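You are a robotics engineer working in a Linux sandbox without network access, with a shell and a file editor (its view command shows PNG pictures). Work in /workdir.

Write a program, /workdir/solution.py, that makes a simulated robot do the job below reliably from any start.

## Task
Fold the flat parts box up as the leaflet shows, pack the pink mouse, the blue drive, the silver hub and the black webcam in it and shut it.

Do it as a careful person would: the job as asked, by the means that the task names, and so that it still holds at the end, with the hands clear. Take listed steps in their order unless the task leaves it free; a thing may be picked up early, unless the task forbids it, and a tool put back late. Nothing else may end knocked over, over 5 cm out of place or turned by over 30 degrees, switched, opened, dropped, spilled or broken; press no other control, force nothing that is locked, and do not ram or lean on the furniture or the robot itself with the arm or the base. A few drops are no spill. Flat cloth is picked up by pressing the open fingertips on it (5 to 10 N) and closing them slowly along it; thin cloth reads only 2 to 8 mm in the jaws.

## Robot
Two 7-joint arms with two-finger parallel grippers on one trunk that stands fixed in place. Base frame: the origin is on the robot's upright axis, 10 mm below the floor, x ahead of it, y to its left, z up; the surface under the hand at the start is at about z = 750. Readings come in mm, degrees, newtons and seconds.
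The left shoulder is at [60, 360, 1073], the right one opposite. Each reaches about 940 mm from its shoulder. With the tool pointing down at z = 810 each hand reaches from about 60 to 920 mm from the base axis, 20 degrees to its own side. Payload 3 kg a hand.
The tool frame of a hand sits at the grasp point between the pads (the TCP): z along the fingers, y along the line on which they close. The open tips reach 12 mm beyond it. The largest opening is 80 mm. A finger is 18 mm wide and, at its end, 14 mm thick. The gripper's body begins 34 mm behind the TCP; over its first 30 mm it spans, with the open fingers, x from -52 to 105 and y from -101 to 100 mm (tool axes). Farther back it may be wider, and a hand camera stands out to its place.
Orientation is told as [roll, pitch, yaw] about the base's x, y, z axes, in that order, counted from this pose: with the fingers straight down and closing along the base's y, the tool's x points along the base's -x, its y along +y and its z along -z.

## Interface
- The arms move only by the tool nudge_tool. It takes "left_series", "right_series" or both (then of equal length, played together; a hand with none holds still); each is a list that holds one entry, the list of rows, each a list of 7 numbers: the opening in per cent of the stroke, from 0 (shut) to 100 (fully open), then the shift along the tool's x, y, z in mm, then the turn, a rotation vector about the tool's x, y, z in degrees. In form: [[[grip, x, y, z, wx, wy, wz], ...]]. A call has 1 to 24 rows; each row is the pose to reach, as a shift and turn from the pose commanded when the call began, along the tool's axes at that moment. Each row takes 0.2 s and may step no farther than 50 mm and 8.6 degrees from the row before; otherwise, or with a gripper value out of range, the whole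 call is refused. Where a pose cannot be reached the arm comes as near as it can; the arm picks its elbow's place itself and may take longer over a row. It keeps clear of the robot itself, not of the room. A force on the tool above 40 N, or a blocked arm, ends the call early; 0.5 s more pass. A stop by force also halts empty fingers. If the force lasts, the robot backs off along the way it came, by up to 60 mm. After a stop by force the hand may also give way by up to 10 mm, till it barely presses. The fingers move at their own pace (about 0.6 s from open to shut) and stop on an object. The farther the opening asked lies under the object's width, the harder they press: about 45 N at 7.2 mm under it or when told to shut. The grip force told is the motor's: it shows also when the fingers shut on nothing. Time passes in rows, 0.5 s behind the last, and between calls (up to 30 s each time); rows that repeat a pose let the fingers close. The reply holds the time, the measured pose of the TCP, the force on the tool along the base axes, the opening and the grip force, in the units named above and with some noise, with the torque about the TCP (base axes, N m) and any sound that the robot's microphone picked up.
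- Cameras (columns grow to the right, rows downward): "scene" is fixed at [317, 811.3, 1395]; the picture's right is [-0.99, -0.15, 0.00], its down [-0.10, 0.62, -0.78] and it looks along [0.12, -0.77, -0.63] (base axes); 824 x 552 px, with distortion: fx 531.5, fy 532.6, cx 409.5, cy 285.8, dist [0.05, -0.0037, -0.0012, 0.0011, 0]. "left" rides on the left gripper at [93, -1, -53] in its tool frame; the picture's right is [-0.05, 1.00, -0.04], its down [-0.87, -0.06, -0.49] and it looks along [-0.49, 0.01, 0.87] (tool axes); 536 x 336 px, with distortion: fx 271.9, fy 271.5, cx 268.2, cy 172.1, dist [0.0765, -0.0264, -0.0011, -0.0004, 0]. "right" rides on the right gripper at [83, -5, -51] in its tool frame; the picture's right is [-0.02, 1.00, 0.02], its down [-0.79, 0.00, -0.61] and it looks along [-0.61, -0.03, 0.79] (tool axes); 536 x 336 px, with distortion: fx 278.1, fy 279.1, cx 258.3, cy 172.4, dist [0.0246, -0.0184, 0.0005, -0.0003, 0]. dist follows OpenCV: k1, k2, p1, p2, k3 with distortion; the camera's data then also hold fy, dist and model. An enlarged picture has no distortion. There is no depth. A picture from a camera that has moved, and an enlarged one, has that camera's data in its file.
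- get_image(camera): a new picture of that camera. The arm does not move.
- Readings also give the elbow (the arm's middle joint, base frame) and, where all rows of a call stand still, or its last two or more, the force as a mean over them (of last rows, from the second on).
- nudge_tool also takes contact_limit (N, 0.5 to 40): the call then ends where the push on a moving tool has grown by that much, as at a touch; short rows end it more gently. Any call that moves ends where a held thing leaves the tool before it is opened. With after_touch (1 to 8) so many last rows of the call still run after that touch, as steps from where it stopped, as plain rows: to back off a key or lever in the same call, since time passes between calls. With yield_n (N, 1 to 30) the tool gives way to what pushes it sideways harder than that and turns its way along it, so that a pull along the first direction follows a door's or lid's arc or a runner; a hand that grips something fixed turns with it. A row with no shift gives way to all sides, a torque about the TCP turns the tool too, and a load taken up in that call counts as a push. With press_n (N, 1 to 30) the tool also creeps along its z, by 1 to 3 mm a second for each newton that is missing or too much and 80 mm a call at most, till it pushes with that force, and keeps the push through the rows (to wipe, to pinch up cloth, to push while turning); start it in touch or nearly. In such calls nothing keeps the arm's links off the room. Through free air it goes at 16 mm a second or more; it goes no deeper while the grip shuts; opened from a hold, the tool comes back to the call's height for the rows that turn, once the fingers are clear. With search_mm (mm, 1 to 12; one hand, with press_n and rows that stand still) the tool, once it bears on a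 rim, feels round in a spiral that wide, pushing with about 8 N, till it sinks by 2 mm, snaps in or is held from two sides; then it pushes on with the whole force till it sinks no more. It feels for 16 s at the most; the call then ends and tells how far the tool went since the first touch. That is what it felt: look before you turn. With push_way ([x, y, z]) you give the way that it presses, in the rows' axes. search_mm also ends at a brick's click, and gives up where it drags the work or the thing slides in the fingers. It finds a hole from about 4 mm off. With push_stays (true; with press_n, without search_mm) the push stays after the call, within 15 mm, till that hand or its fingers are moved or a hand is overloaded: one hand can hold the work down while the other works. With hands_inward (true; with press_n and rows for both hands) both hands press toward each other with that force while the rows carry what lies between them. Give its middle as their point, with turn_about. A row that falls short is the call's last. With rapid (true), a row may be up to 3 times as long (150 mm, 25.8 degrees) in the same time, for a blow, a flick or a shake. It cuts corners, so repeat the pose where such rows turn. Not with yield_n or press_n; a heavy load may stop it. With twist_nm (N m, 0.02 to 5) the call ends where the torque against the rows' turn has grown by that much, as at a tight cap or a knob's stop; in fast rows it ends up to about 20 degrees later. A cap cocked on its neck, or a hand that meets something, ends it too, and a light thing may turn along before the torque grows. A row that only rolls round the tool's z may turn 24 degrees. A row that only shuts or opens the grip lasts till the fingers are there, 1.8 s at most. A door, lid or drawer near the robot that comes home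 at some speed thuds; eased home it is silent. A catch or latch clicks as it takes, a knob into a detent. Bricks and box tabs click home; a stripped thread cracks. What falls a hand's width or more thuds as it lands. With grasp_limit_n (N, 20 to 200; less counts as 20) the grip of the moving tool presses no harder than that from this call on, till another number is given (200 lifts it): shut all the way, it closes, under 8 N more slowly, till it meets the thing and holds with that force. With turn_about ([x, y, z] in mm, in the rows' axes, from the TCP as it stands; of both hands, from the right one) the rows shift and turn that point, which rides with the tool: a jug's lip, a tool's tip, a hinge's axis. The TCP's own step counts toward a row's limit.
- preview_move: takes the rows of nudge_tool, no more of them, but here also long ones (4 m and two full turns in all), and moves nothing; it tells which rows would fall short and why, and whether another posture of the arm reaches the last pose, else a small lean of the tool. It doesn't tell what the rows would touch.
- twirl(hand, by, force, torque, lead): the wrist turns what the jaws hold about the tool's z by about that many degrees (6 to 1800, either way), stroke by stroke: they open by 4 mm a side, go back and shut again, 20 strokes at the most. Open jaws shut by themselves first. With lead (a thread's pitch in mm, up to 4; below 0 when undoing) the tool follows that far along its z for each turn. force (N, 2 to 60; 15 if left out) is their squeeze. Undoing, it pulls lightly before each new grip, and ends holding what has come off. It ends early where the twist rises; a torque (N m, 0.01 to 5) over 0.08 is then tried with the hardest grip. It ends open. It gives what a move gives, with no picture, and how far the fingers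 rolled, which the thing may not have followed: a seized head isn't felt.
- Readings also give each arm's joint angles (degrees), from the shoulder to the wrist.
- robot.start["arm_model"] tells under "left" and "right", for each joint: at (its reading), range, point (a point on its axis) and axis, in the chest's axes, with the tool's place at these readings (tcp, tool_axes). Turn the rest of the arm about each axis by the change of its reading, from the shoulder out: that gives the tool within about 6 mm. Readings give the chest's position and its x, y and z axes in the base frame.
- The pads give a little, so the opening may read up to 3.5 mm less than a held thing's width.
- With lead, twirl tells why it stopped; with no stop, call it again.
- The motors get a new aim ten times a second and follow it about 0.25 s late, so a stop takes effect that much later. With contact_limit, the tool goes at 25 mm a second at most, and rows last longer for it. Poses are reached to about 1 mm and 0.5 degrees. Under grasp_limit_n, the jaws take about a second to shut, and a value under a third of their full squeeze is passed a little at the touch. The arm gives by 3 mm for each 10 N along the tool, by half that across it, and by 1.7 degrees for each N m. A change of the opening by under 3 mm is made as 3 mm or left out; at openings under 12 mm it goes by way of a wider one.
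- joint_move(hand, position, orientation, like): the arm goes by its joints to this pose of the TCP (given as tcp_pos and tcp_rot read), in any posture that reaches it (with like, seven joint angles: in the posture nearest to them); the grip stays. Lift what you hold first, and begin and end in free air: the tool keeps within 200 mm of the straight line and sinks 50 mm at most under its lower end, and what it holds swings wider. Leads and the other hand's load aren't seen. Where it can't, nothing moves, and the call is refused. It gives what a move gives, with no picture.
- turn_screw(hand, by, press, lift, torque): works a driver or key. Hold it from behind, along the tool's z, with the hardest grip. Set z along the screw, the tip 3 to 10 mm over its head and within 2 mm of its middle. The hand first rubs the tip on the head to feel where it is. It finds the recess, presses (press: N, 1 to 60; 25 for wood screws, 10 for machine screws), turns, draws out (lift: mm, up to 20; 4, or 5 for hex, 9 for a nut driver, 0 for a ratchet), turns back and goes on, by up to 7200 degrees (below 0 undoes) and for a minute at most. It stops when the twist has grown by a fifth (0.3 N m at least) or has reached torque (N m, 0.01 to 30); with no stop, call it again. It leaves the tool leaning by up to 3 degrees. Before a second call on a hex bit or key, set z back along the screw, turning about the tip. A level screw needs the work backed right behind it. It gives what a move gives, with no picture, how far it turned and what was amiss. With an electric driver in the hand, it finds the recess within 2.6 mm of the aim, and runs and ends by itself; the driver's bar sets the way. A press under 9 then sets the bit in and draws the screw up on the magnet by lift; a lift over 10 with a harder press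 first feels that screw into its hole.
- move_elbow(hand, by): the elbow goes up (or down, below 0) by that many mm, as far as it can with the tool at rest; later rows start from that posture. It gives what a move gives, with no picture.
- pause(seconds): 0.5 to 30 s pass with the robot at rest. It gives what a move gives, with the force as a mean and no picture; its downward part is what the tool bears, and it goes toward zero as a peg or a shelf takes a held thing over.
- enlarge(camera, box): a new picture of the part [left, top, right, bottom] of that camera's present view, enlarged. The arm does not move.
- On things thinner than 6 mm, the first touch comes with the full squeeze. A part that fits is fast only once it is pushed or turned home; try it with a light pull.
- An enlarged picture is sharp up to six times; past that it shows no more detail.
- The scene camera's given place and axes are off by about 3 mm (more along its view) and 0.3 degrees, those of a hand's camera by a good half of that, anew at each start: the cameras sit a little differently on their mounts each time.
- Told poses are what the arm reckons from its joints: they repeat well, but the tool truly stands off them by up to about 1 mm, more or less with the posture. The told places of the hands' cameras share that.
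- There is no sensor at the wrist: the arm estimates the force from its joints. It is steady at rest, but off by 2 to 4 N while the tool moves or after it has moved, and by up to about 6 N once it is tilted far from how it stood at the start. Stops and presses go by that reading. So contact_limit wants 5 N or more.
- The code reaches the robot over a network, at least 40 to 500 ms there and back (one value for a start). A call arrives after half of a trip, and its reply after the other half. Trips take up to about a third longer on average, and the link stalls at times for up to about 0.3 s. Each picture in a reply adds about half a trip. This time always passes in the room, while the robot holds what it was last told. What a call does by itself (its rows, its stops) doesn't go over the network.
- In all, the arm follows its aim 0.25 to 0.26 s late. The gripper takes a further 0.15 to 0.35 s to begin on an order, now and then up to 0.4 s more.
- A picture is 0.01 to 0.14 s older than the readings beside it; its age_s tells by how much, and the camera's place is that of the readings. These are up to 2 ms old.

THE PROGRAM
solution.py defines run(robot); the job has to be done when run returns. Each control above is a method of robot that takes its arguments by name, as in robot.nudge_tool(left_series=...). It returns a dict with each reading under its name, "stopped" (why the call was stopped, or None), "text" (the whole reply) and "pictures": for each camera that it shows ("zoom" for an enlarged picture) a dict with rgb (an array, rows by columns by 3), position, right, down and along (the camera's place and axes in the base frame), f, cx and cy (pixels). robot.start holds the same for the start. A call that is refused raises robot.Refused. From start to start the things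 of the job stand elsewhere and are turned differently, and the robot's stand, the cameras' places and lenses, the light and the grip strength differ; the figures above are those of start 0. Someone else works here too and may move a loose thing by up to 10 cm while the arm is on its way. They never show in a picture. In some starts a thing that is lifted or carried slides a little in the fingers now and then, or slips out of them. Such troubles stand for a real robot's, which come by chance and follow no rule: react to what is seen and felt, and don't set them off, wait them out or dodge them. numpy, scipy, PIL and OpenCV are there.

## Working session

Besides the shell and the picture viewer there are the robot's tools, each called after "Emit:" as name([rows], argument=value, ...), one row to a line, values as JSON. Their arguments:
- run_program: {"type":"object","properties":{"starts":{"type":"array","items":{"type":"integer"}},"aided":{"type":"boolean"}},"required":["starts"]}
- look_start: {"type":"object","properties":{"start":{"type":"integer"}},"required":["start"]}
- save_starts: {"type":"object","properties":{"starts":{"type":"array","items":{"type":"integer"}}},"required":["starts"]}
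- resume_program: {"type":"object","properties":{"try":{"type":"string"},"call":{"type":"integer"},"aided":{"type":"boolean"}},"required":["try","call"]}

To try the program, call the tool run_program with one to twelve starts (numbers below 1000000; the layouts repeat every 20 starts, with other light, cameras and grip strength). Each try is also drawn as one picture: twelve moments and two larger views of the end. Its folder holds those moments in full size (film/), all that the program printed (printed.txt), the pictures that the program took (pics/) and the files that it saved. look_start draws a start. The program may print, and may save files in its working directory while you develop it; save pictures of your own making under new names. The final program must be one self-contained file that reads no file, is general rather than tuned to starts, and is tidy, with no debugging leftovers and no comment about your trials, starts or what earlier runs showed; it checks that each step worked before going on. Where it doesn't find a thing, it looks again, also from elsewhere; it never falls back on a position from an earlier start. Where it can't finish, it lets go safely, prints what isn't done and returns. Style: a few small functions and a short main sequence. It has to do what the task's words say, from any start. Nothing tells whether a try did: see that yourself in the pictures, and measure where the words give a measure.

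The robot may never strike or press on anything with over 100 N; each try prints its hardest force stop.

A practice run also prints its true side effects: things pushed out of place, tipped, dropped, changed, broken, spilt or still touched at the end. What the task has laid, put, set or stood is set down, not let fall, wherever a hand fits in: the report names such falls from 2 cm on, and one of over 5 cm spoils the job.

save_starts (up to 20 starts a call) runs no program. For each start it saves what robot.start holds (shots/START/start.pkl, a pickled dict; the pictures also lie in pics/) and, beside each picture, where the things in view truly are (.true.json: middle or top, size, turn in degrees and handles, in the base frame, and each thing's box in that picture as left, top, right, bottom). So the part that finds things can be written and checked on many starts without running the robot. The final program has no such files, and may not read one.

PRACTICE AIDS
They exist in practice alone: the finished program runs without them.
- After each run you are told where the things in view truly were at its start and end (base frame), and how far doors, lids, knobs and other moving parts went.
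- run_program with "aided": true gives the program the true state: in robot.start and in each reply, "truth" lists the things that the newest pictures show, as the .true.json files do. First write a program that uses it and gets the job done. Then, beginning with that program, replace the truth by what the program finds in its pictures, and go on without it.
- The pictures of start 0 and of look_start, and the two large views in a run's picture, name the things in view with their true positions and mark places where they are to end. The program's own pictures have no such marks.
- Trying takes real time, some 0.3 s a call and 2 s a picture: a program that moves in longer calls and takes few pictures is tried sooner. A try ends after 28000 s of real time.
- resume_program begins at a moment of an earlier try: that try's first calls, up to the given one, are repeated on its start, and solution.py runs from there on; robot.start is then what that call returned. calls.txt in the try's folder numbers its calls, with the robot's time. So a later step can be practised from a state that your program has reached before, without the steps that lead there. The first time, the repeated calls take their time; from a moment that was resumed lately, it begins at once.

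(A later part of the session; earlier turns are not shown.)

View /workdir/pics/end_130.png

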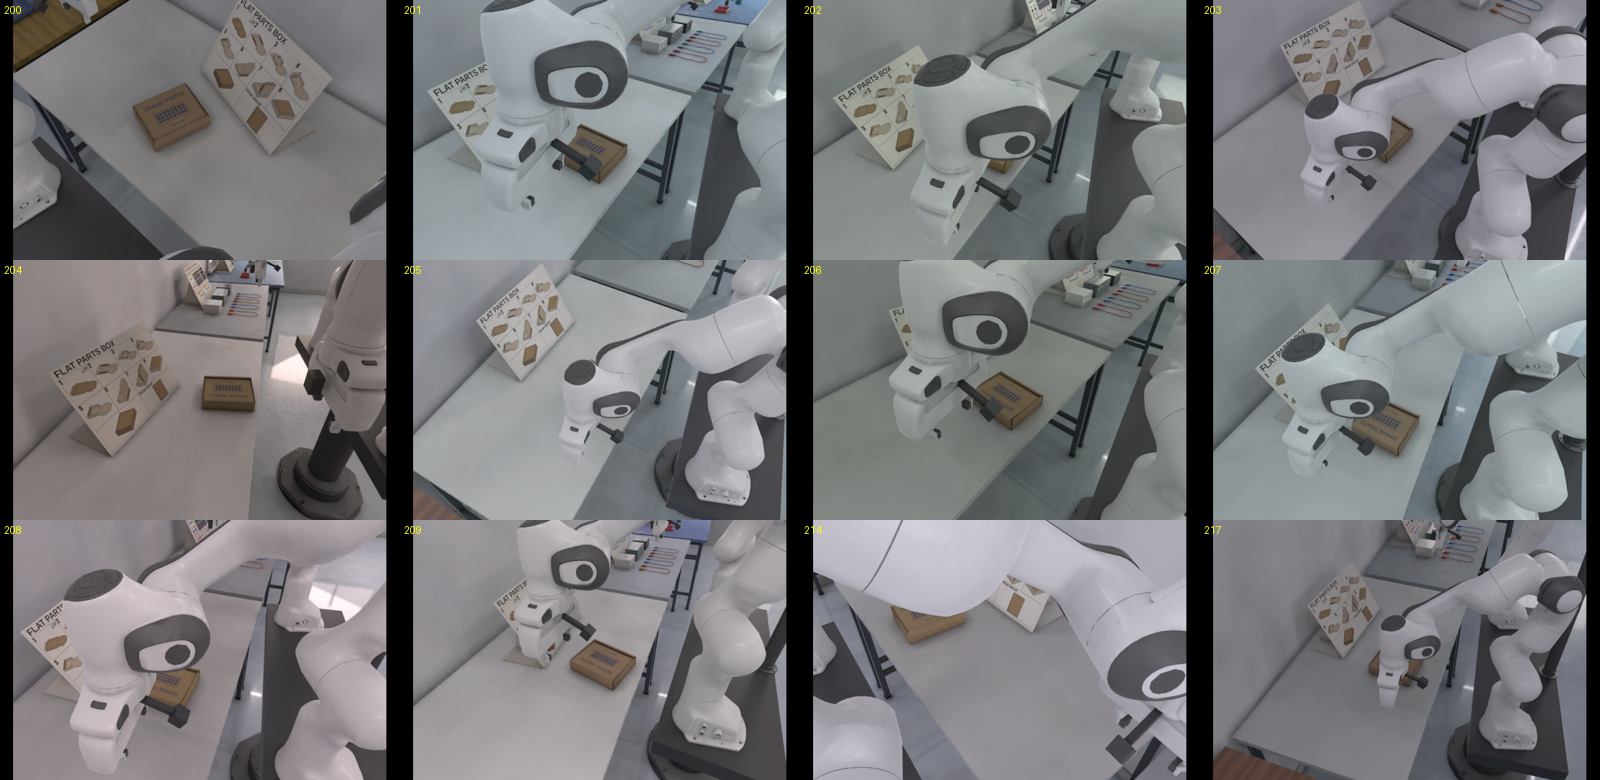

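View /workdir/pics/inside_130.png

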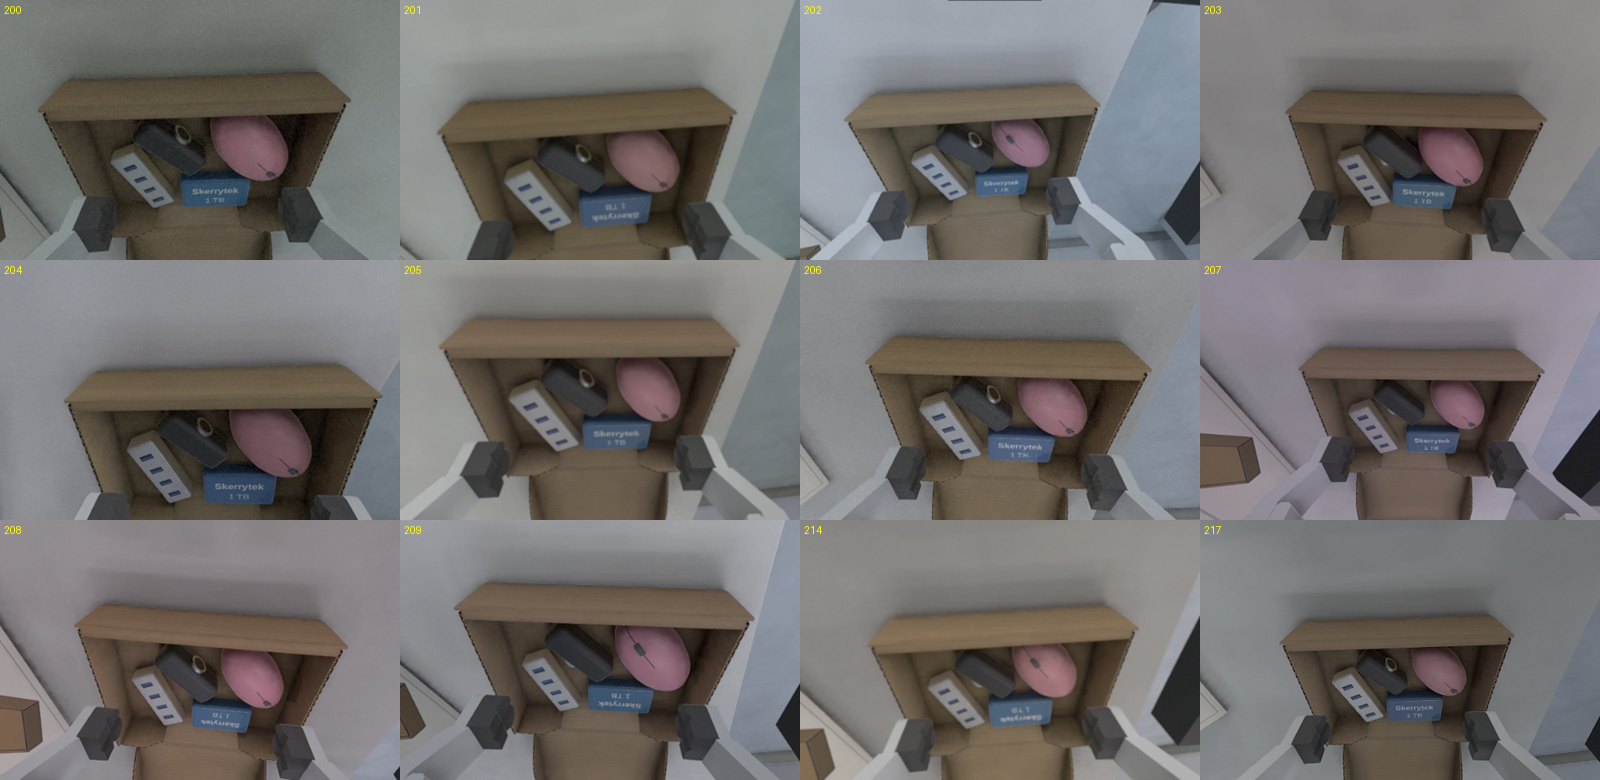

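View /workdir/pics/shut_130.png

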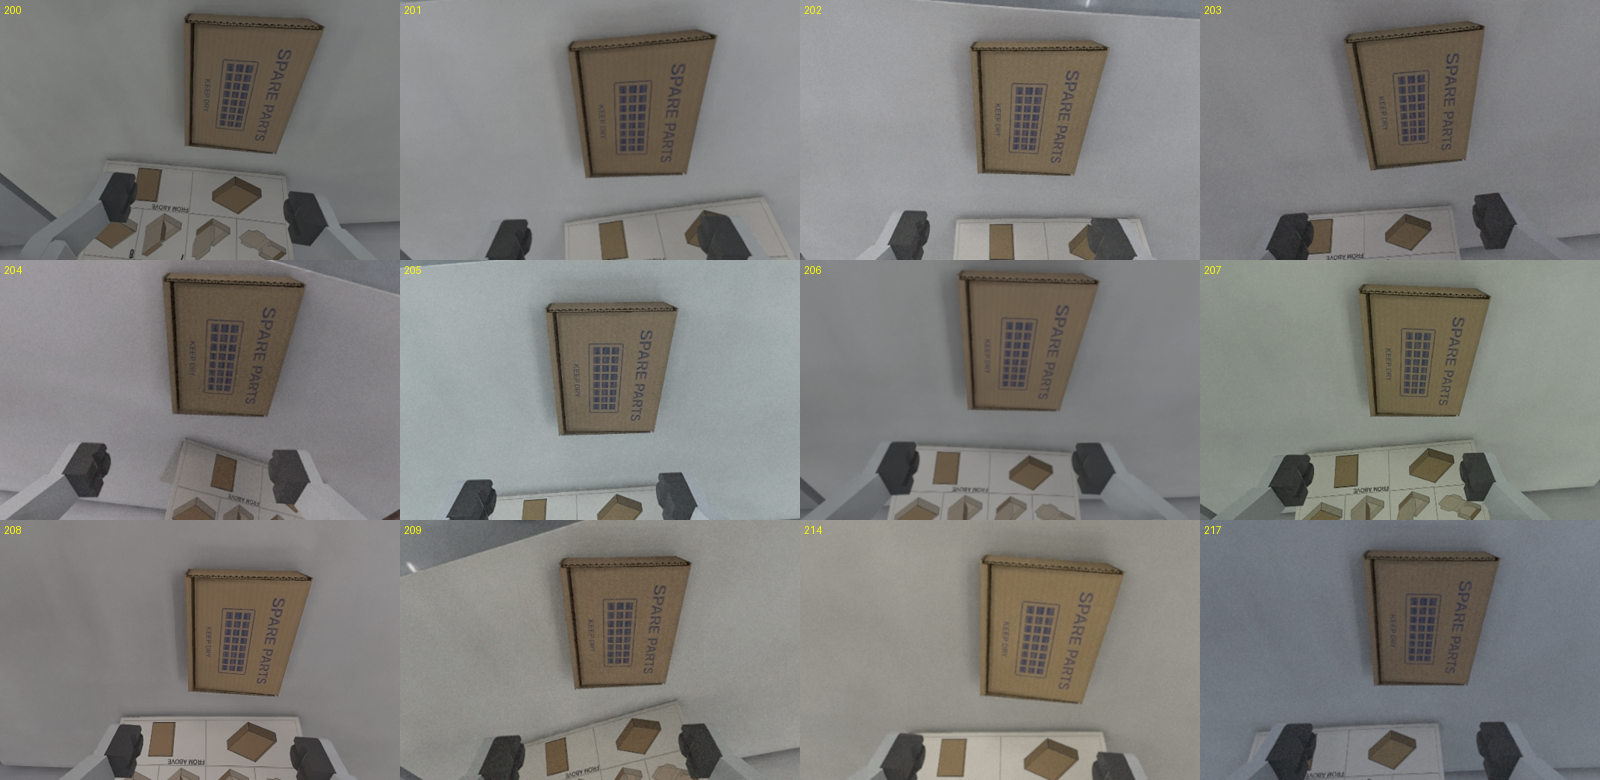

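Emit:
run_program(starts=[197,210,211,212,213,215,216,218,219,227,237,223])

```text
start 197: the program ran to its end; ended at 1586 s after 916 calls; force stops 4, the hardest at 45 N; side effects: none; picture: runs/131_start197/film.png
truly, at the start (base frame, mm): flat parts box middle [518.0, 16.0, 740.0], turned -23.0 degrees; pink mouse middle [631.0, -185.0, 754.0], turned 101.0 degrees; flat parts box inside top [519.0, 18.0, 742.0], turned -23.0 degrees; blue drive middle [373.0, -176.0, 747.0], turned -147.0 degrees; silver hub middle [588.0, -366.0, 747.0], turned -155.0 degrees; black webcam middle [405.0, -311.0, 752.0], turned -49.0 degrees; flat parts box left side middle [404.0, 64.0, 740.0], turned to 0.0 degrees (shut 90.0, open 0.0); flat parts box left front ear middle [363.0, -34.0, 740.0], turned to -0.0 degrees (shut 90.0, open 0.0); flat parts box left back ear middle [444.0, 160.0, 740.0], turned to 0.0 degrees (shut 90.0, open 0.0); flat parts box front wall middle [478.0, -80.0, 740.0], turned to -0.0 degrees (shut 90.0, open 0.0); flat parts box wall top middle [468.0, -104.0, 740.0], turned to -0.0 degrees (shut 90.0, open 0.0); flat parts box back wall middle [559.0, 113.0, 740.0], turned to -0.0 degrees (shut 90.0, open 0.0); flat parts box inner wall middle [458.0, -127.0, 740.0], turned to 0.0 degrees (shut 90.0, open 0.0); flat parts box right front ear middle [591.0, -130.0, 740.0], turned to -0.0 degrees (shut 90.0, open 0.0); flat parts box left lid wing middle [493.0, 251.0, 740.0], turned to 0.0 degrees (shut 90.0, open 0.0); flat parts box right side middle [633.0, -32.0, 740.0], turned to 0.0 degrees (shut 90.0, open 0.0)
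truly, at the end (base frame, mm): flat parts box middle [561.0, -38.0, 740.0], turned -42.0 degrees; pink mouse middle [500.0, -23.0, 757.0], turned 1.0 degrees; flat parts box inside top [562.0, -37.0, 742.0], turned -42.0 degrees; blue drive middle [568.0, -1.0, 750.0], turned 150.0 degrees; silver hub middle [605.0, -79.0, 750.0], turned -115.0 degrees; black webcam middle [557.0, -64.0, 755.0], turned -88.0 degrees; flat parts box lid flap middle [603.0, 8.0, 936.0], turned to -41.9 degrees (shut 90.0, open 0.0); flat parts box left lid wing middle [534.0, 75.0, 844.0], turned to 93.0 degrees (shut 90.0, open 0.0); flat parts box lid middle [617.0, 23.0, 848.0], turned to 58.6 degrees (shut 90.0, open 0.0); flat parts box wall top middle [508.0, -96.0, 785.0], turned to 91.6 degrees (shut 90.0, open 0.0); flat parts box left side middle [486.0, 30.0, 763.0], turned to 91.7 degrees (shut 90.0, open 0.0); flat parts box inner wall middle [511.0, -94.0, 763.0], turned to 87.5 degrees (shut 90.0, open 0.0); flat parts box front wall middle [506.0, -99.0, 763.0], turned to 89.4 degrees (shut 90.0, open 0.0); flat parts box right lid wing middle [676.0, -54.0, 844.0], turned to 93.0 degrees (shut 90.0, open 0.0); flat parts box left back ear middle [558.0, 71.0, 762.0], turned to 88.2 degrees (shut 90.0, open 0.0); flat parts box back wall middle [625.0, 33.0, 758.0], turned to 51.7 degrees (shut 90.0, open 0.0)
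truly, parts that move: flat parts box left side turns from 90 (shut) to 0 (open) degrees: 0 at the start, 0 to 160.3 on the way, 91.7 at the end; flat parts box left front ear turns from 90 (shut) to 0 (open) degrees: -0 at the start, -69 to 169.2 on the way, 89.6 at the end; flat parts box left back ear turns from 90 (shut) to 0 (open) degrees: 0 at the start, -71.7 to 149.9 on the way, 88.2 at the end; flat parts box front wall turns from 90 (shut) to 0 (open) degrees: -0 at the start, -0.2 to 90.7 on the way, 89.4 at the end; flat parts box wall top turns from 90 (shut) to 0 (open) degrees: -0 at the start, -0 to 98.2 on the way, 91.6 at the end; flat parts box back wall turns from 90 (shut) to 0 (open) degrees: -0 at the start, -1.4 to 90.6 on the way, 51.7 at the end; flat parts box inner wall turns from 90 (shut) to 0 (open) degrees: 0 at the start, 0 to 110.1 on the way, 87.5 at the end; flat parts box right front ear turns from 90 (shut) to 0 (open) degrees: -0 at the start, -77.7 to 152.6 on the way, 89.6 at the end
place box: tray failed: the left arm stopped in row 2 (left hand): the force on the tool passed its limit at 40 N (the readings are from after the stop); the commanded pose is now the measured one
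put in: pink mouse failed: the pink mouse is not in the fingers
shut failed: the lid springs back
shut failed: the left arm stopped in row 1 (left hand): the force on the tool passed its limit at 45 N (the readings are from after the stop); the commanded pose is now the measured one
shut failed: the left arm stopped in row 9 (left hand): the force on the tool passed its limit at 45 N (the readings are from after the stop); the commanded pose is now the measured one
shut failed: the left arm stopped in row 1 (left hand): the force on the tool passed its limit at 41 N (the readings are from after the stop); the commanded pose is now the measured one
shut failed: the lid springs back
Not done: shut; park

start 210: the program ran to its end; ended at 1622 s after 861 calls; force stops 5, the hardest at 44 N; side effects: none; picture: runs/131_start210/film.png
truly, at the start (base frame, mm): flat parts box middle [521.0, 248.0, 749.0], turned 30.0 degrees; pink mouse middle [505.0, -234.0, 763.0], turned -170.0 degrees; flat parts box inside top [520.0, 249.0, 751.0], turned 30.0 degrees; blue drive middle [659.0, -190.0, 756.0], turned -14.0 degrees; silver hub middle [554.0, -19.0, 757.0], turned 27.0 degrees; black webcam middle [678.0, 35.0, 762.0], turned -118.0 degrees; flat parts box left side middle [414.0, 185.0, 749.0], turned to 0.0 degrees (shut 90.0, open 0.0); flat parts box front wall middle [574.0, 158.0, 749.0], turned to -0.0 degrees (shut 90.0, open 0.0); flat parts box left front ear middle [468.0, 93.0, 749.0], turned to -0.0 degrees (shut 90.0, open 0.0); flat parts box wall top middle [587.0, 136.0, 749.0], turned to -0.0 degrees (shut 90.0, open 0.0); flat parts box back wall middle [468.0, 338.0, 749.0], turned to -0.0 degrees (shut 90.0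, open 0.0); flat parts box left back ear middle [362.0, 274.0, 749.0], turned to 0.0 degrees (shut 90.0, open 0.0); flat parts box inner wall middle [600.0, 114.0, 749.0], turned to 0.0 degrees (shut 90.0, open 0.0); flat parts box right side middle [628.0, 311.0, 749.0], turned to 0.0 degrees (shut 90.0, open 0.0); flat parts box right front ear middle [682.0, 219.0, 749.0], turned to -0.0 degrees (shut 90.0, open 0.0); flat parts box right back ear middle [575.0, 400.0, 749.0], turned to 0.0 degrees (shut 90.0, open 0.0)
truly, at the end (base frame, mm): flat parts box middle [543.0, 50.0, 749.0], turned -21.0 degrees; pink mouse middle [489.0, 49.0, 766.0], turned -156.0 degrees; flat parts box inside top [544.0, 51.0, 751.0], turned -21.0 degrees; blue drive middle [537.0, 103.0, 759.0], turned -14.0 degrees; silver hub middle [604.0, 53.0, 760.0], turned 93.0 degrees; black webcam middle [556.0, 25.0, 765.0], turned -63.0 degrees; flat parts box lid flap middle [563.0, 102.0, 940.0], turned to 50.5 degrees (shut 90.0, open 0.0); flat parts box lid middle [575.0, 135.0, 859.0], turned to 52.8 degrees (shut 90.0, open 0.0); flat parts box left lid wing middle [477.0, 153.0, 857.0], turned to 86.9 degrees (shut 90.0, open 0.0); flat parts box right lid wing middle [661.0, 84.0, 857.0], turned to 86.4 degrees (shut 90.0, open 0.0); flat parts box wall top middle [516.0, -24.0, 794.0], turned to 93.0 degrees (shut 90.0, open 0.0); flat parts box inner wall middle [517.0, -20.0, 772.0], turned to 86.1 degrees (shut 90.0, open 0.0); flat parts box front wall middle [514.0, -27.0, 772.0], turned to 89.4 degrees (shut 90.0, open 0.0); flat parts box back wall middle [577.0, 139.0, 767.0], turned to 51.4 degrees (shut 90.0, open 0.0); flat parts box left back ear middle [500.0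, 151.0, 771.0], turned to 87.4 degrees (shut 90.0, open 0.0); flat parts box right back ear middle [642.0, 96.0, 771.0], turned to 90.4 degrees (shut 90.0, open 0.0)
truly, parts that move: flat parts box left side turns from 90 (shut) to 0 (open) degrees: 0 at the start, 0 to 157.4 on the way, 90.5 at the end; flat parts box front wall turns from 90 (shut) to 0 (open) degrees: -0 at the start, -0.2 to 90.7 on the way, 89.4 at the end; flat parts box left front ear turns from 90 (shut) to 0 (open) degrees: -0 at the start, -63.9 to 135.3 on the way, 89.6 at the end; flat parts box wall top turns from 90 (shut) to 0 (open) degrees: -0 at the start, -0 to 98.3 on the way, 93 at the end; flat parts box back wall turns from 90 (shut) to 0 (open) degrees: -0 at the start, -1.4 to 90.6 on the way, 51.4 at the end; flat parts box left back ear turns from 90 (shut) to 0 (open) degrees: 0 at the start, -64.5 to 150 on the way, 87.4 at the end; flat parts box inner wall turns from 90 (shut) to 0 (open) degrees: 0 at the start, 0 to 110.9 on the way, 86.1 at the end; flat parts box right side turns from 90 (shut) to 0 (open) degrees: 0 at the start, 0 to 162.4 on the way, 90.3 at the end
flatten side: left side failed: the right arm stopped in row 4 (right hand): the force on the tool passed its limit at 40 N (the readings are from after the stop); the commanded pose is now the measured one
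fold ear: left front ear failed: the left front ear springs back
shut failed: the lid springs back
shut failed: the left arm stopped in row 1 (left hand): the force on the tool passed its limit at 42 N (the readings are from after the stop); the commanded pose is now the measured one
shut failed: the left arm stopped in row 18 (left hand): the force on the tool passed its limit at 41 N (the readings are from after the stop); the commanded pose is now the measured one
shut failed: the left arm stopped in row 18 (left hand): the force on the tool passed its limit at 44 N (the readings are from after the stop); the commanded pose is now the measured one
shut failed: the left arm stopped in row 18 (left hand): the force on the tool passed its limit at 43 N (the readings are from after the stop); the commanded pose is now the measured one
Not done: shut; park

start 211: the program ran to its end; ended at 1254 s after 713 calls; force stops 0; side effects: none; picture: runs/131_start211/film.png
truly, at the start (base frame, mm): flat parts box middle [573.0, 190.0, 733.0], turned 10.0 degrees; pink mouse middle [528.0, -129.0, 747.0], turned -86.0 degrees; flat parts box inside top [573.0, 192.0, 735.0], turned 10.0 degrees; blue drive middle [747.0, -191.0, 740.0], turned -134.0 degrees; silver hub middle [471.0, -184.0, 741.0], turned 165.0 degrees; black webcam middle [502.0, -36.0, 744.0], turned -43.0 degrees; flat parts box back wall middle [555.0, 293.0, 733.0], turned to -0.0 degrees (shut 90.0, open 0.0); flat parts box left side middle [451.0, 168.0, 733.0], turned to 0.0 degrees (shut 90.0, open 0.0); flat parts box left back ear middle [433.0, 271.0, 733.0], turned to 0.0 degrees (shut 90.0, open 0.0); flat parts box right side middle [695.0, 211.0, 733.0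], turned to 0.0 degrees (shut 90.0, open 0.0); flat parts box front wall middle [591.0, 87.0, 733.0], turned to -0.0 degrees (shut 90.0, open 0.0); flat parts box right back ear middle [677.0, 313.0, 733.0], turned to 0.0 degrees (shut 90.0, open 0.0); flat parts box lid middle [538.0, 390.0, 733.0], turned to 0.0 degrees (shut 90.0, open 0.0); flat parts box wall top middle [595.0, 62.0, 733.0], turned to -0.0 degrees (shut 90.0, open 0.0); flat parts box left front ear middle [469.0, 63.0, 733.0], turned to -0.0 degrees (shut 90.0, open 0.0); flat parts box left lid wing middle [425.0, 373.0, 733.0], turned to 0.0 degrees (shut 90.0, open 0.0)
truly, at the end (base frame, mm): flat parts box inside top [527.0, 143.0, 735.0], turned -7.0 degrees; flat parts box back wall middle [536.0, 223.0, 756.0], turned to 87.4 degrees (shut 90.0, open 0.0)
truly, parts that move: flat parts box back wall turns from 90 (shut) to 0 (open) degrees: -0 at the start, -1.5 to 90.6 on the way, 87.4 at the end; flat parts box left side turns from 90 (shut) to 0 (open) degrees: 0 at the start, 0 to 160.3 on the way, 90.3 at the end; flat parts box left back ear turns from 90 (shut) to 0 (open) degrees: 0 at the start, -71.7 to 152.6 on the way, 89.4 at the end; flat parts box right side turns from 90 (shut) to 0 (open) degrees: 0 at the start, 0 to 162.2 on the way, 90.1 at the end; flat parts box front wall turns from 90 (shut) to 0 (open) degrees: -0 at the start, -0.5 to 90.7 on the way, 89.4 at the end; flat parts box right back ear turns from 90 (shut) to 0 (open) degrees: 0 at the start, -75.9 to 169.8 on the way, 89.4 at the end; flat parts box lid turns from 90 (shut) to 0 (open) degrees: 0 at the start, -2.3 to 95.2 on the way, 95.1 at the end; flat parts box wall top turns from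 90 (shut) to 0 (open) degrees: -0 at the start, -0 to 98.5 on the way, 86.9 at the end
put in: blue drive failed: the blue drive is not in the fingers
The box is folded, packed and shut.

start 212: the program ran to its end; ended at 1434 s after 779 calls; force stops 3, the hardest at 40 N; side effects: none; picture: runs/131_start212/film.png
truly, at the start (base frame, mm): flat parts box middle [391.0, 219.0, 740.0], turned 3.0 degrees; pink mouse middle [449.0, -101.0, 755.0], turned -125.0 degrees; flat parts box inside top [391.0, 221.0, 741.0], turned 3.0 degrees; blue drive middle [458.0, -7.0, 747.0], turned -22.0 degrees; silver hub middle [618.0, -48.0, 747.0], turned -4.0 degrees; black webcam middle [589.0, 108.0, 752.0], turned 20.0 degrees; flat parts box right back ear middle [510.0, 328.0, 740.0], turned to 0.0 degrees (shut 90.0, open 0.0); flat parts box inner wall middle [398.0, 63.0, 740.0], turned to 0.0 degrees (shut 90.0, open 0.0); flat parts box right lid wing middle [495.0, 430.0, 740.0], turned to 0.0 degrees (shut 90.0, open 0.0); flat parts box right front ear middle [520.0, 118.0, 740.0], turned to -0.0 degrees (shut 90.0, open 0.0); flat parts box wall top middle [397.0, 89.0, 740.0], turned to -0.0 degrees (shut 90.0, open 0.0); flat parts box back wall middle [386.0, 323.0, 740.0], turned to -0.0 degrees (shut 90.0, open 0.0); flat parts box lid middle [381.0, 422.0, 740.0], turned to 0.0 degrees (shut 90.0, open 0.0); flat parts box right side middle [515.0, 225.0, 740.0], turned to 0.0 degrees (shut 90.0, open 0.0); box leaflet middle [767.0, 302.0, 871.0], turned -76.0 degrees; flat parts box front wall middle [396.0, 115.0, 740.0], turned to -0.0 degrees (shut 90.0, open 0.0)
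truly, at the end (base frame, mm): flat parts box inside top [401.0, 345.0, 741.0], turned -8.0 degrees; flat parts box back wall middle [412.0, 425.0, 763.0], turned to 87.4 degrees (shut 90.0, open 0.0); flat parts box left back ear middle [336.0, 431.0, 762.0], turned to 89.4 degrees (shut 90.0, open 0.0); flat parts box lid middle [402.0, 350.0, 782.0], turned to 95.1 degrees (shut 90.0, open 0.0); flat parts box right lid wing middle [497.0, 336.0, 764.0], turned to 93.1 degrees (shut 90.0, open 0.0); flat parts box right side middle [501.0, 330.0, 763.0], turned to 90.1 degrees (shut 90.0, open 0.0); flat parts box left lid wing middle [307.0, 361.0, 764.0], turned to 94.4 degrees (shut 90.0, open 0.0); flat parts box left side middle [300.0, 357.0, 763.0], turned to 90.1 degrees (shut 90.0, open 0.0); flat parts box wall top middle [390.0, 266.0, 785.0], turned to 86.3 degrees (shut 90.0, open 0.0); flat parts box lid flap middle [392.0, 274.0, 760.0], turned to 84.5 degrees (shut 90.0, open 0.0); flat parts box inner wall middle [391.0, 269.0, 763.0], turned to 92.8 degrees (shut 90.0, open 0.0); flat parts box front wall middle [390.0, 262.0, 763.0], turned to 89.4 degrees (shut 90.0, open 0.0); box leaflet middle [767.0, 302.0, 871.0], turned -76.0 degrees
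truly, parts that move: flat parts box right back ear turns from 90 (shut) to 0 (open) degrees: 0 at the start, -72.9 to 170.7 on the way, 89.4 at the end; flat parts box inner wall turns from 90 (shut) to 0 (open) degrees: 0 at the start, 0 to 110.8 on the way, 92.8 at the end; flat parts box right lid wing turns from 90 (shut) to 0 (open) degrees: 0 at the start, 0 to 170.7 on the way, 93.1 at the end; flat parts box right front ear turns from 90 (shut) to 0 (open) degrees: -0 at the start, -72.7 to 152.1 on the way, 89.6 at the end; flat parts box wall top turns from 90 (shut) to 0 (open) degrees: -0 at the start, -0 to 98.4 on the way, 86.3 at the end; flat parts box back wall turns from 90 (shut) to 0 (open) degrees: -0 at the start, -1.4 to 90.6 on the way, 87.4 at the end; flat parts box lid turns from 90 (shut) to 0 (open) degrees: 0 at the start, -2.4 to 95.1 on the way, 95.1 at the end; flat parts box right side turns from 90 (shut) to 0 (open) degrees: 0 at the start, 0 to 161.8 on the way, 90.1 at the end
raise left side failed: the right arm stopped in row 2 (left hand): the force on the tool passed its limit at 40 N (the readings are from after the stop); the commanded pose is now the measured one
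raise left side failed: the right arm stopped in row 3 (left hand): the force on the tool passed its limit at 40 N (the readings are from after the stop); the commanded pose is now the measured one
raise left side failed: the right arm stopped in row 3 (left hand): the force on the tool passed its limit at 40 N (the readings are from after the stop); the commanded pose is now the measured one
The box is folded, packed and shut.

start 213: the program ran to its end; ended at 1297 s after 689 calls; force stops 0; side effects: none; picture: runs/131_start213/film.png
truly, at the start (base frame, mm): flat parts box middle [526.0, 209.0, 736.0], turned 0.0 degrees; pink mouse middle [547.0, -215.0, 749.0], turned -137.0 degrees; flat parts box inside top [526.0, 211.0, 737.0], turned 0.0 degrees; blue drive middle [591.0, -72.0, 743.0], turned 83.0 degrees; silver hub middle [462.0, -30.0, 743.0], turned -172.0 degrees; black webcam middle [462.0, -137.0, 747.0], turned 110.0 degrees; flat parts box back wall middle [527.0, 314.0, 736.0], turned to -0.0 degrees (shut 90.0, open 0.0); flat parts box right back ear middle [650.0, 312.0, 736.0], turned to 0.0 degrees (shut 90.0, open 0.0); flat parts box right side middle [650.0, 209.0, 736.0], turned to 0.0 degrees (shut 90.0, open 0.0); flat parts box lid middle [527.0, 413.0, 736.0], turned to 0.0 degrees (shut 90.0, open 0.0); flat parts box left back ear middle [403.0, 314.0, 736.0], turned to 0.0 degrees (shut 90.0, open 0.0); flat parts box left side middle [402.0, 210.0, 736.0], turned to 0.0 degrees (shut 90.0, open 0.0); flat parts box front wall middle [525.0, 105.0, 736.0], turned to -0.0 degrees (shut 90.0, open 0.0); flat parts box right lid wing middle [641.0, 415.0, 736.0], turned to 0.0 degrees (shut 90.0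, open 0.0); flat parts box wall top middle [525.0, 79.0, 736.0], turned to -0.0 degrees (shut 90.0, open 0.0); flat parts box right front ear middle [649.0, 102.0, 736.0], turned to -0.0 degrees (shut 90.0, open 0.0)
truly, at the end (base frame, mm): flat parts box inside top [520.0, 148.0, 737.0], turned -8.0 degrees; flat parts box left back ear middle [455.0, 235.0, 758.0], turned to 89.4 degrees (shut 90.0, open 0.0); flat parts box back wall middle [531.0, 229.0, 758.0], turned to 87.4 degrees (shut 90.0, open 0.0); flat parts box left lid wing middle [425.0, 165.0, 760.0], turned to 92.3 degrees (shut 90.0, open 0.0); flat parts box left side middle [419.0, 160.0, 758.0], turned to 90.2 degrees (shut 90.0, open 0.0)
truly, parts that move: flat parts box back wall turns from 90 (shut) to 0 (open) degrees: -0 at the start, -1.4 to 90.6 on the way, 87.4 at the end; flat parts box right back ear turns from 90 (shut) to 0 (open) degrees: 0 at the start, -78.6 to 167.9 on the way, 89.4 at the end; flat parts box right side turns from 90 (shut) to 0 (open) degrees: 0 at the start, 0 to 162.7 on the way, 90.4 at the end; flat parts box lid turns from 90 (shut) to 0 (open) degrees: 0 at the start, -2.3 to 95.1 on the way, 95.1 at the end; flat parts box left back ear turns from 90 (shut) to 0 (open) degrees: 0 at the start, -46.1 to 153 on the way, 89.4 at the end; flat parts box left side turns from 90 (shut) to 0 (open) degrees: 0 at the start, 0 to 154.1 on the way, 90.2 at the end; flat parts box front wall turns from 90 (shut) to 0 (open) degrees: -0 at the start, -0.3 to 90.7 on the way, 89.4 at the end; flat parts box right lid wing turns from 90 (shut) to 0 (open) degrees: 0 at the start, 0 to 169.1 on the way, 92.2 at the end
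The box is folded, packed and shut.

start 215: the program ran to its end; ended at 1265 s after 693 calls; force stops 0; side effects: none; picture: runs/131_start215/film.png
truly, at the start (base frame, mm): flat parts box middle [583.0, 200.0, 748.0], turned 56.0 degrees; pink mouse middle [664.0, -153.0, 760.0], turned 27.0 degrees; flat parts box inside top [581.0, 201.0, 749.0], turned 56.0 degrees; blue drive middle [748.0, -90.0, 755.0], turned -114.0 degrees; silver hub middle [642.0, -46.0, 756.0], turned 67.0 degrees; black webcam middle [508.0, -176.0, 759.0], turned 42.0 degrees; flat parts box back wall middle [497.0, 259.0, 748.0], turned to -0.0 degrees (shut 90.0, open 0.0); flat parts box left back ear middle [427.0, 156.0, 748.0], turned to 0.0 degrees (shut 90.0, open 0.0); flat parts box left side middle [513.0, 97.0, 748.0], turned to 0.0 degrees (shut 90.0, open 0.0); flat parts box lid middle [415.0, 315.0, 748.0], turned to -0.0 degrees (shut 90.0, open 0.0); flat parts box front wall middle [669.0, 141.0, 748.0], turned to -0.0 degrees (shut 90.0, open 0.0); flat parts box left lid wing middle [348.0, 222.0, 748.0], turned to 0.0 degrees (shut 90.0, open 0.0); flat parts box left front ear middle [601.0, 37.0, 748.0], turned to 0.0 degrees (shut 90.0, open 0.0); flat parts box right back ear middle [567.0, 361.0, 748.0], turned to 0.0 degrees (shut 90.0, open 0.0); flat parts box right side middle [653.0, 302.0, 748.0], turned to -0.0 degrees (shut 90.0, open 0.0); flat parts box wall top middle [690.0, 126.0, 748.0], turned to -0.0 degrees (shut 90.0, open 0.0)
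truly, at the end (base frame, mm): flat parts box inside top [556.0, 126.0, 749.0], turned -9.0 degrees; flat parts box left back ear middle [493.0, 214.0, 770.0], turned to 89.4 degrees (shut 90.0, open 0.0); flat parts box back wall middle [569.0, 206.0, 770.0], turned to 87.4 degrees (shut 90.0, open 0.0)
truly, parts that move: flat parts box back wall turns from 90 (shut) to 0 (open) degrees: -0 at the start, -1.5 to 90.6 on the way, 87.4 at the end; flat parts box left back ear turns from 90 (shut) to 0 (open) degrees: 0 at the start, -68.2 to 151.6 on the way, 89.4 at the end; flat parts box left side turns from 90 (shut) to 0 (open) degrees: 0 at the start, 0 to 159.2 on the way, 90 at the end; flat parts box lid turns from 90 (shut) to 0 (open) degrees: -0 at the start, -2.4 to 95.1 on the way, 95.1 at the end; flat parts box front wall turns from 90 (shut) to 0 (open) degrees: -0 at the start, -0 to 90.7 on the way, 89.4 at the end; flat parts box left lid wing turns from 90 (shut) to 0 (open) degrees: 0 at the start, 0 to 171.3 on the way, 93.9 at the end; flat parts box left front ear turns from 90 (shut) to 0 (open) degrees: 0 at the start, -64.4 to 170.5 on the way, 89.6 at the end; flat parts box right back ear turns from 90 (shut) to 0 (open) degrees: 0 at the start, -77.4 to 171.5 on the way, 89.4 at the end
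The box is folded, packed and shut.

start 216: the program ran to its end; ended at 1419 s after 685 calls; force stops 0; side effects: none; picture: runs/131_start216/film.png
truly, at the start (base frame, mm): flat parts box middle [560.0, 222.0, 746.0], turned 36.0 degrees; pink mouse middle [633.0, -204.0, 759.0], turned -68.0 degrees; flat parts box inside top [559.0, 223.0, 747.0], turned 36.0 degrees; blue drive middle [522.0, -35.0, 753.0], turned -16.0 degrees; silver hub middle [666.0, -88.0, 754.0], turned 84.0 degrees; black webcam middle [490.0, -149.0, 757.0], turned -169.0 degrees; flat parts box left side middle [459.0, 150.0, 746.0], turned to 0.0 degrees (shut 90.0, open 0.0); flat parts box front wall middle [621.0, 137.0, 746.0], turned to -0.0 degrees (shut 90.0, open 0.0); flat parts box back wall middle [500.0, 307.0, 746.0], turned to -0.0 degrees (shut 90.0, open 0.0); flat parts box wall top middle [636.0, 116.0, 746.0], turned to -0.0 degrees (shut 90.0, open 0.0); flat parts box left front ear middle [521.0, 63.0, 746.0], turned to -0.0 degrees (shut 90.0, open 0.0); flat parts box left back ear middle [399.0, 234.0, 746.0], turned to 0.0 degrees (shut 90.0, open 0.0); flat parts box inner wall middle [651.0, 95.0, 746.0], turned to 0.0 degrees (shut 90.0, open 0.0); flat parts box right side middle [661.0, 294.0, 746.0], turned to 0.0 degrees (shut 90.0, open 0.0); flat parts box right front ear middle [723.0, 207.0, 746.0], turned to -0.0 degrees (shut 90.0, open 0.0); flat parts box right back ear middle [601.0, 378.0, 746.0], turned to 0.0 degrees (shut 90.0, open 0.0)
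truly, at the end (base frame, mm): flat parts box inside top [503.0, 145.0, 747.0], turned -6.0 degrees; flat parts box left back ear middle [436.0, 229.0, 768.0], turned to 89.4 degrees (shut 90.0, open 0.0); flat parts box back wall middle [512.0, 225.0, 769.0], turned to 87.4 degrees (shut 90.0, open 0.0); flat parts box left lid wing middle [409.0, 158.0, 770.0], turned to 95.3 degrees (shut 90.0, open 0.0); flat parts box lid middle [504.0, 150.0, 788.0], turned to 95.1 degrees (shut 90.0, open 0.0)
truly, parts that move: flat parts box left side turns from 90 (shut) to 0 (open) degrees: 0 at the start, 0 to 159.9 on the way, 90.1 at the end; flat parts box front wall turns from 90 (shut) to 0 (open) degrees: -0 at the start, -0 to 90.7 on the way, 89.4 at the end; flat parts box back wall turns from 90 (shut) to 0 (open) degrees: -0 at the start, -1.5 to 90.6 on the way, 87.4 at the end; flat parts box wall top turns from 90 (shut) to 0 (open) degrees: -0 at the start, -0 to 98.5 on the way, 86.9 at the end; flat parts box left front ear turns from 90 (shut) to 0 (open) degrees: -0 at the start, -66.8 to 169.1 on the way, 89.6 at the end; flat parts box left back ear turns from 90 (shut) to 0 (open) degrees: 0 at the start, -70.7 to 151.8 on the way, 89.4 at the end; flat parts box inner wall turns from 90 (shut) to 0 (open) degrees: 0 at the start, 0 to 109.3 on the way, 92.2 at the end; flat parts box right side turns from 90 (shut) to 0 (open) degrees: 0 at the start, 0 to 161.6 on the way, 90.1 at the end
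The box is folded, packed and shut.

start 218: the program ran to its end; ended at 1365 s after 747 calls; force stops 1, the hardest at 40 N; side effects: none; picture: runs/131_start218/film.png
truly, at the start (base frame, mm): flat parts box middle [489.0, 289.0, 749.0], turned 3.0 degrees; pink mouse middle [360.0, 57.0, 763.0], turned -171.0 degrees; flat parts box inside top [489.0, 291.0, 750.0], turned 3.0 degrees; blue drive middle [541.0, 39.0, 755.0], turned -10.0 degrees; silver hub middle [467.0, -138.0, 756.0], turned 119.0 degrees; black webcam middle [627.0, 33.0, 760.0], turned -67.0 degrees; flat parts box lid middle [478.0, 492.0, 749.0], turned to 0.0 degrees (shut 90.0, open 0.0); flat parts box back wall middle [483.0, 394.0, 749.0], turned to -0.0 degrees (shut 90.0, open 0.0); flat parts box right lid wing middle [592.0, 501.0, 749.0], turned to 0.0 degrees (shut 90.0, open 0.0); flat parts box right back ear middle [607.0, 400.0, 749.0], turned to 0.0 degrees (shut 90.0, open 0.0); flat parts box lid flap middle [473.0, 587.0, 749.0], turned to 0.0 degrees (shut 90.0, open 0.0); flat parts box left lid wing middle [364.0, 489.0, 749.0], turned to 0.0 degrees (shut 90.0, open 0.0); flat parts box left back ear middle [360.0, 386.0, 749.0], turned to 0.0 degrees (shut 90.0, open 0.0); flat parts box right side middle [613.0, 296.0, 749.0], turned to 0.0 degrees (shut 90.0, open 0.0); flat parts box left side middle [365.0, 283.0, 749.0], turned to 0.0 degrees (shut 90.0, open 0.0); flat parts box front wall middle [494.0, 185.0, 749.0], turned to -0.0 degrees (shut 90.0, open 0.0)
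truly, at the end (base frame, mm): flat parts box middle [441.0, 241.0, 749.0], turned -11.0 degrees; flat parts box inside top [441.0, 243.0, 750.0], turned -11.0 degrees; flat parts box back wall middle [456.0, 322.0, 771.0], turned to 87.4 degrees (shut 90.0, open 0.0); flat parts box lid middle [442.0, 248.0, 790.0], turned to 95.1 degrees (shut 90.0, open 0.0); flat parts box left lid wing middle [347.0, 264.0, 773.0], turned to 92.8 degrees (shut 90.0, open 0.0); flat parts box left side middle [341.0, 260.0, 771.0], turned to 90.0 degrees (shut 90.0, open 0.0); flat parts box right lid wing middle [536.0, 228.0, 773.0], turned to 93.4 degrees (shut 90.0, open 0.0); flat parts box right side middle [540.0, 222.0, 771.0], turned to 90.1 degrees (shut 90.0, open 0.0); flat parts box wall top middle [426.0, 164.0, 794.0], turned to 86.3 degrees (shut 90.0, open 0.0); flat parts box lid flap middle [428.0, 172.0, 769.0], turned to 84.5 degrees (shut 90.0, open 0.0); flat parts box inner wall middle [427.0, 168.0, 772.0], turned to 92.8 degrees (shut 90.0, open 0.0); flat parts box front wall middle [426.0, 161.0, 771.0], turned to 89.4 degrees (shut 90.0, open 0.0)
truly, parts that move: flat parts box lid turns from 90 (shut) to 0 (open) degrees: 0 at the start, -2.3 to 95.1 on the way, 95.1 at the end; flat parts box back wall turns from 90 (shut) to 0 (open) degrees: -0 at the start, -1.5 to 90.6 on the way, 87.4 at the end; flat parts box right lid wing turns from 90 (shut) to 0 (open) degrees: 0 at the start, 0 to 171.4 on the way, 93.4 at the end; flat parts box right back ear turns from 90 (shut) to 0 (open) degrees: 0 at the start, -76.9 to 170.1 on the way, 89.4 at the end; flat parts box lid flap turns from 90 (shut) to 0 (open) degrees: 0 at the start, -0.3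 to 101.7 on the way, 84.5 at the end; flat parts box left lid wing turns from 90 (shut) to 0 (open) degrees: 0 at the start, 0 to 170.2 on the way, 92.8 at the end; flat parts box left back ear turns from 90 (shut) to 0 (open) degrees: 0 at the start, -68.5 to 152.1 on the way, 89.4 at the end; flat parts box right side turns from 90 (shut) to 0 (open) degrees: 0 at the start, 0 to 162.4 on the way, 90.1 at the end
flatten side: left side failed: the right arm stopped in row 8 (right hand): the force on the tool passed its limit at 40 N (the readings are from after the stop); the commanded pose is now the measured one
put in: black webcam failed: the black webcam is not in the fingers
The box is folded, packed and shut.

start 219: the program ran to its end; ended at 1552 s after 749 calls; force stops 1, the hardest at 40 N; side effects: none; picture: runs/131_start219/film.png
truly, at the start (base frame, mm): flat parts box middle [489.0, 233.0, 746.0], turned -5.0 degrees; pink mouse middle [491.0, -108.0, 761.0], turned -3.0 degrees; flat parts box inside top [489.0, 235.0, 748.0], turned -5.0 degrees; blue drive middle [434.0, 4.0, 753.0], turned -40.0 degrees; silver hub middle [394.0, -79.0, 753.0], turned -39.0 degrees; black webcam middle [662.0, -43.0, 758.0], turned -126.0 degrees; flat parts box back wall middle [498.0, 337.0, 746.0], turned to -0.0 degrees (shut 90.0, open 0.0); flat parts box right side middle [613.0, 222.0, 746.0], turned to 0.0 degrees (shut 90.0, open 0.0); flat parts box right back ear middle [622.0, 325.0, 746.0], turned to 0.0 degrees (shut 90.0, open 0.0); flat parts box front wall middle [480.0, 129.0, 746.0], turned to -0.0 degrees (shut 90.0, open 0.0); flat parts box left side middle [365.0, 244.0, 746.0], turned to 0.0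 degrees (shut 90.0, open 0.0); flat parts box wall top middle [477.0, 103.0, 746.0], turned to -0.0 degrees (shut 90.0, open 0.0); flat parts box left back ear middle [375.0, 347.0, 746.0], turned to 0.0 degrees (shut 90.0, open 0.0); flat parts box right front ear middle [603.0, 116.0, 746.0], turned to -0.0 degrees (shut 90.0, open 0.0); flat parts box lid middle [507.0, 436.0, 746.0], turned to 0.0 degrees (shut 90.0, open 0.0); flat parts box right lid wing middle [621.0, 428.0, 746.0], turned to 0.0 degrees (shut 90.0, open 0.0)
truly, at the end (base frame, mm): flat parts box inside top [516.0, 170.0, 748.0], turned -4.0 degrees; flat parts box left back ear middle [446.0, 251.0, 769.0], turned to 89.4 degrees (shut 90.0, open 0.0); flat parts box back wall middle [522.0, 250.0, 769.0], turned to 87.4 degrees (shut 90.0, open 0.0); flat parts box lid middle [517.0, 175.0, 788.0], turned to 95.1 degrees (shut 90.0, open 0.0); flat parts box left lid wing middle [421.0, 179.0, 771.0], turned to 94.8 degrees (shut 90.0, open 0.0); flat parts box left side middle [415.0, 175.0, 769.0], turned to 90.4 degrees (shut 90.0, open 0.0)
truly, parts that move: flat parts box back wall turns from 90 (shut) to 0 (open) degrees: -0 at the start, -1.5 to 90.6 on the way, 87.4 at the end; flat parts box right side turns from 90 (shut) to 0 (open) degrees: 0 at the start, 0 to 162 on the way, 90.1 at the end; flat parts box right back ear turns from 90 (shut) to 0 (open) degrees: 0 at the start, -77.6 to 169.6 on the way, 89.4 at the end; flat parts box front wall turns from 90 (shut) to 0 (open) degrees: -0 at the start, -0 to 90.7 on the way, 89.4 at the end; flat parts box left side turns from 90 (shut) to 0 (open) degrees: 0 at the start, 0 to 158.6 on the way, 90.4 at the end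; flat parts box wall top turns from 90 (shut) to 0 (open) degrees: -0 at the start, -0 to 98.2 on the way, 84.6 at the end; flat parts box left back ear turns from 90 (shut) to 0 (open) degrees: 0 at the start, -68 to 151.3 on the way, 89.4 at the end; flat parts box right front ear turns from 90 (shut) to 0 (open) degrees: -0 at the start, -76.9 to 152.7 on the way, 89.6 at the end
flatten side: left side failed: the right arm stopped in row 5 (right hand): the force on the tool passed its limit at 40 N (the readings are from after the stop); the commanded pose is now the measured one
put in: pink mouse failed: the pink mouse is not in the fingers
The box is folded, packed and shut.

start 227: the program ran to its end; ended at 1530 s after 742 calls; force stops 2, the hardest at 40 N; side effects: none; picture: runs/131_start227/film.png
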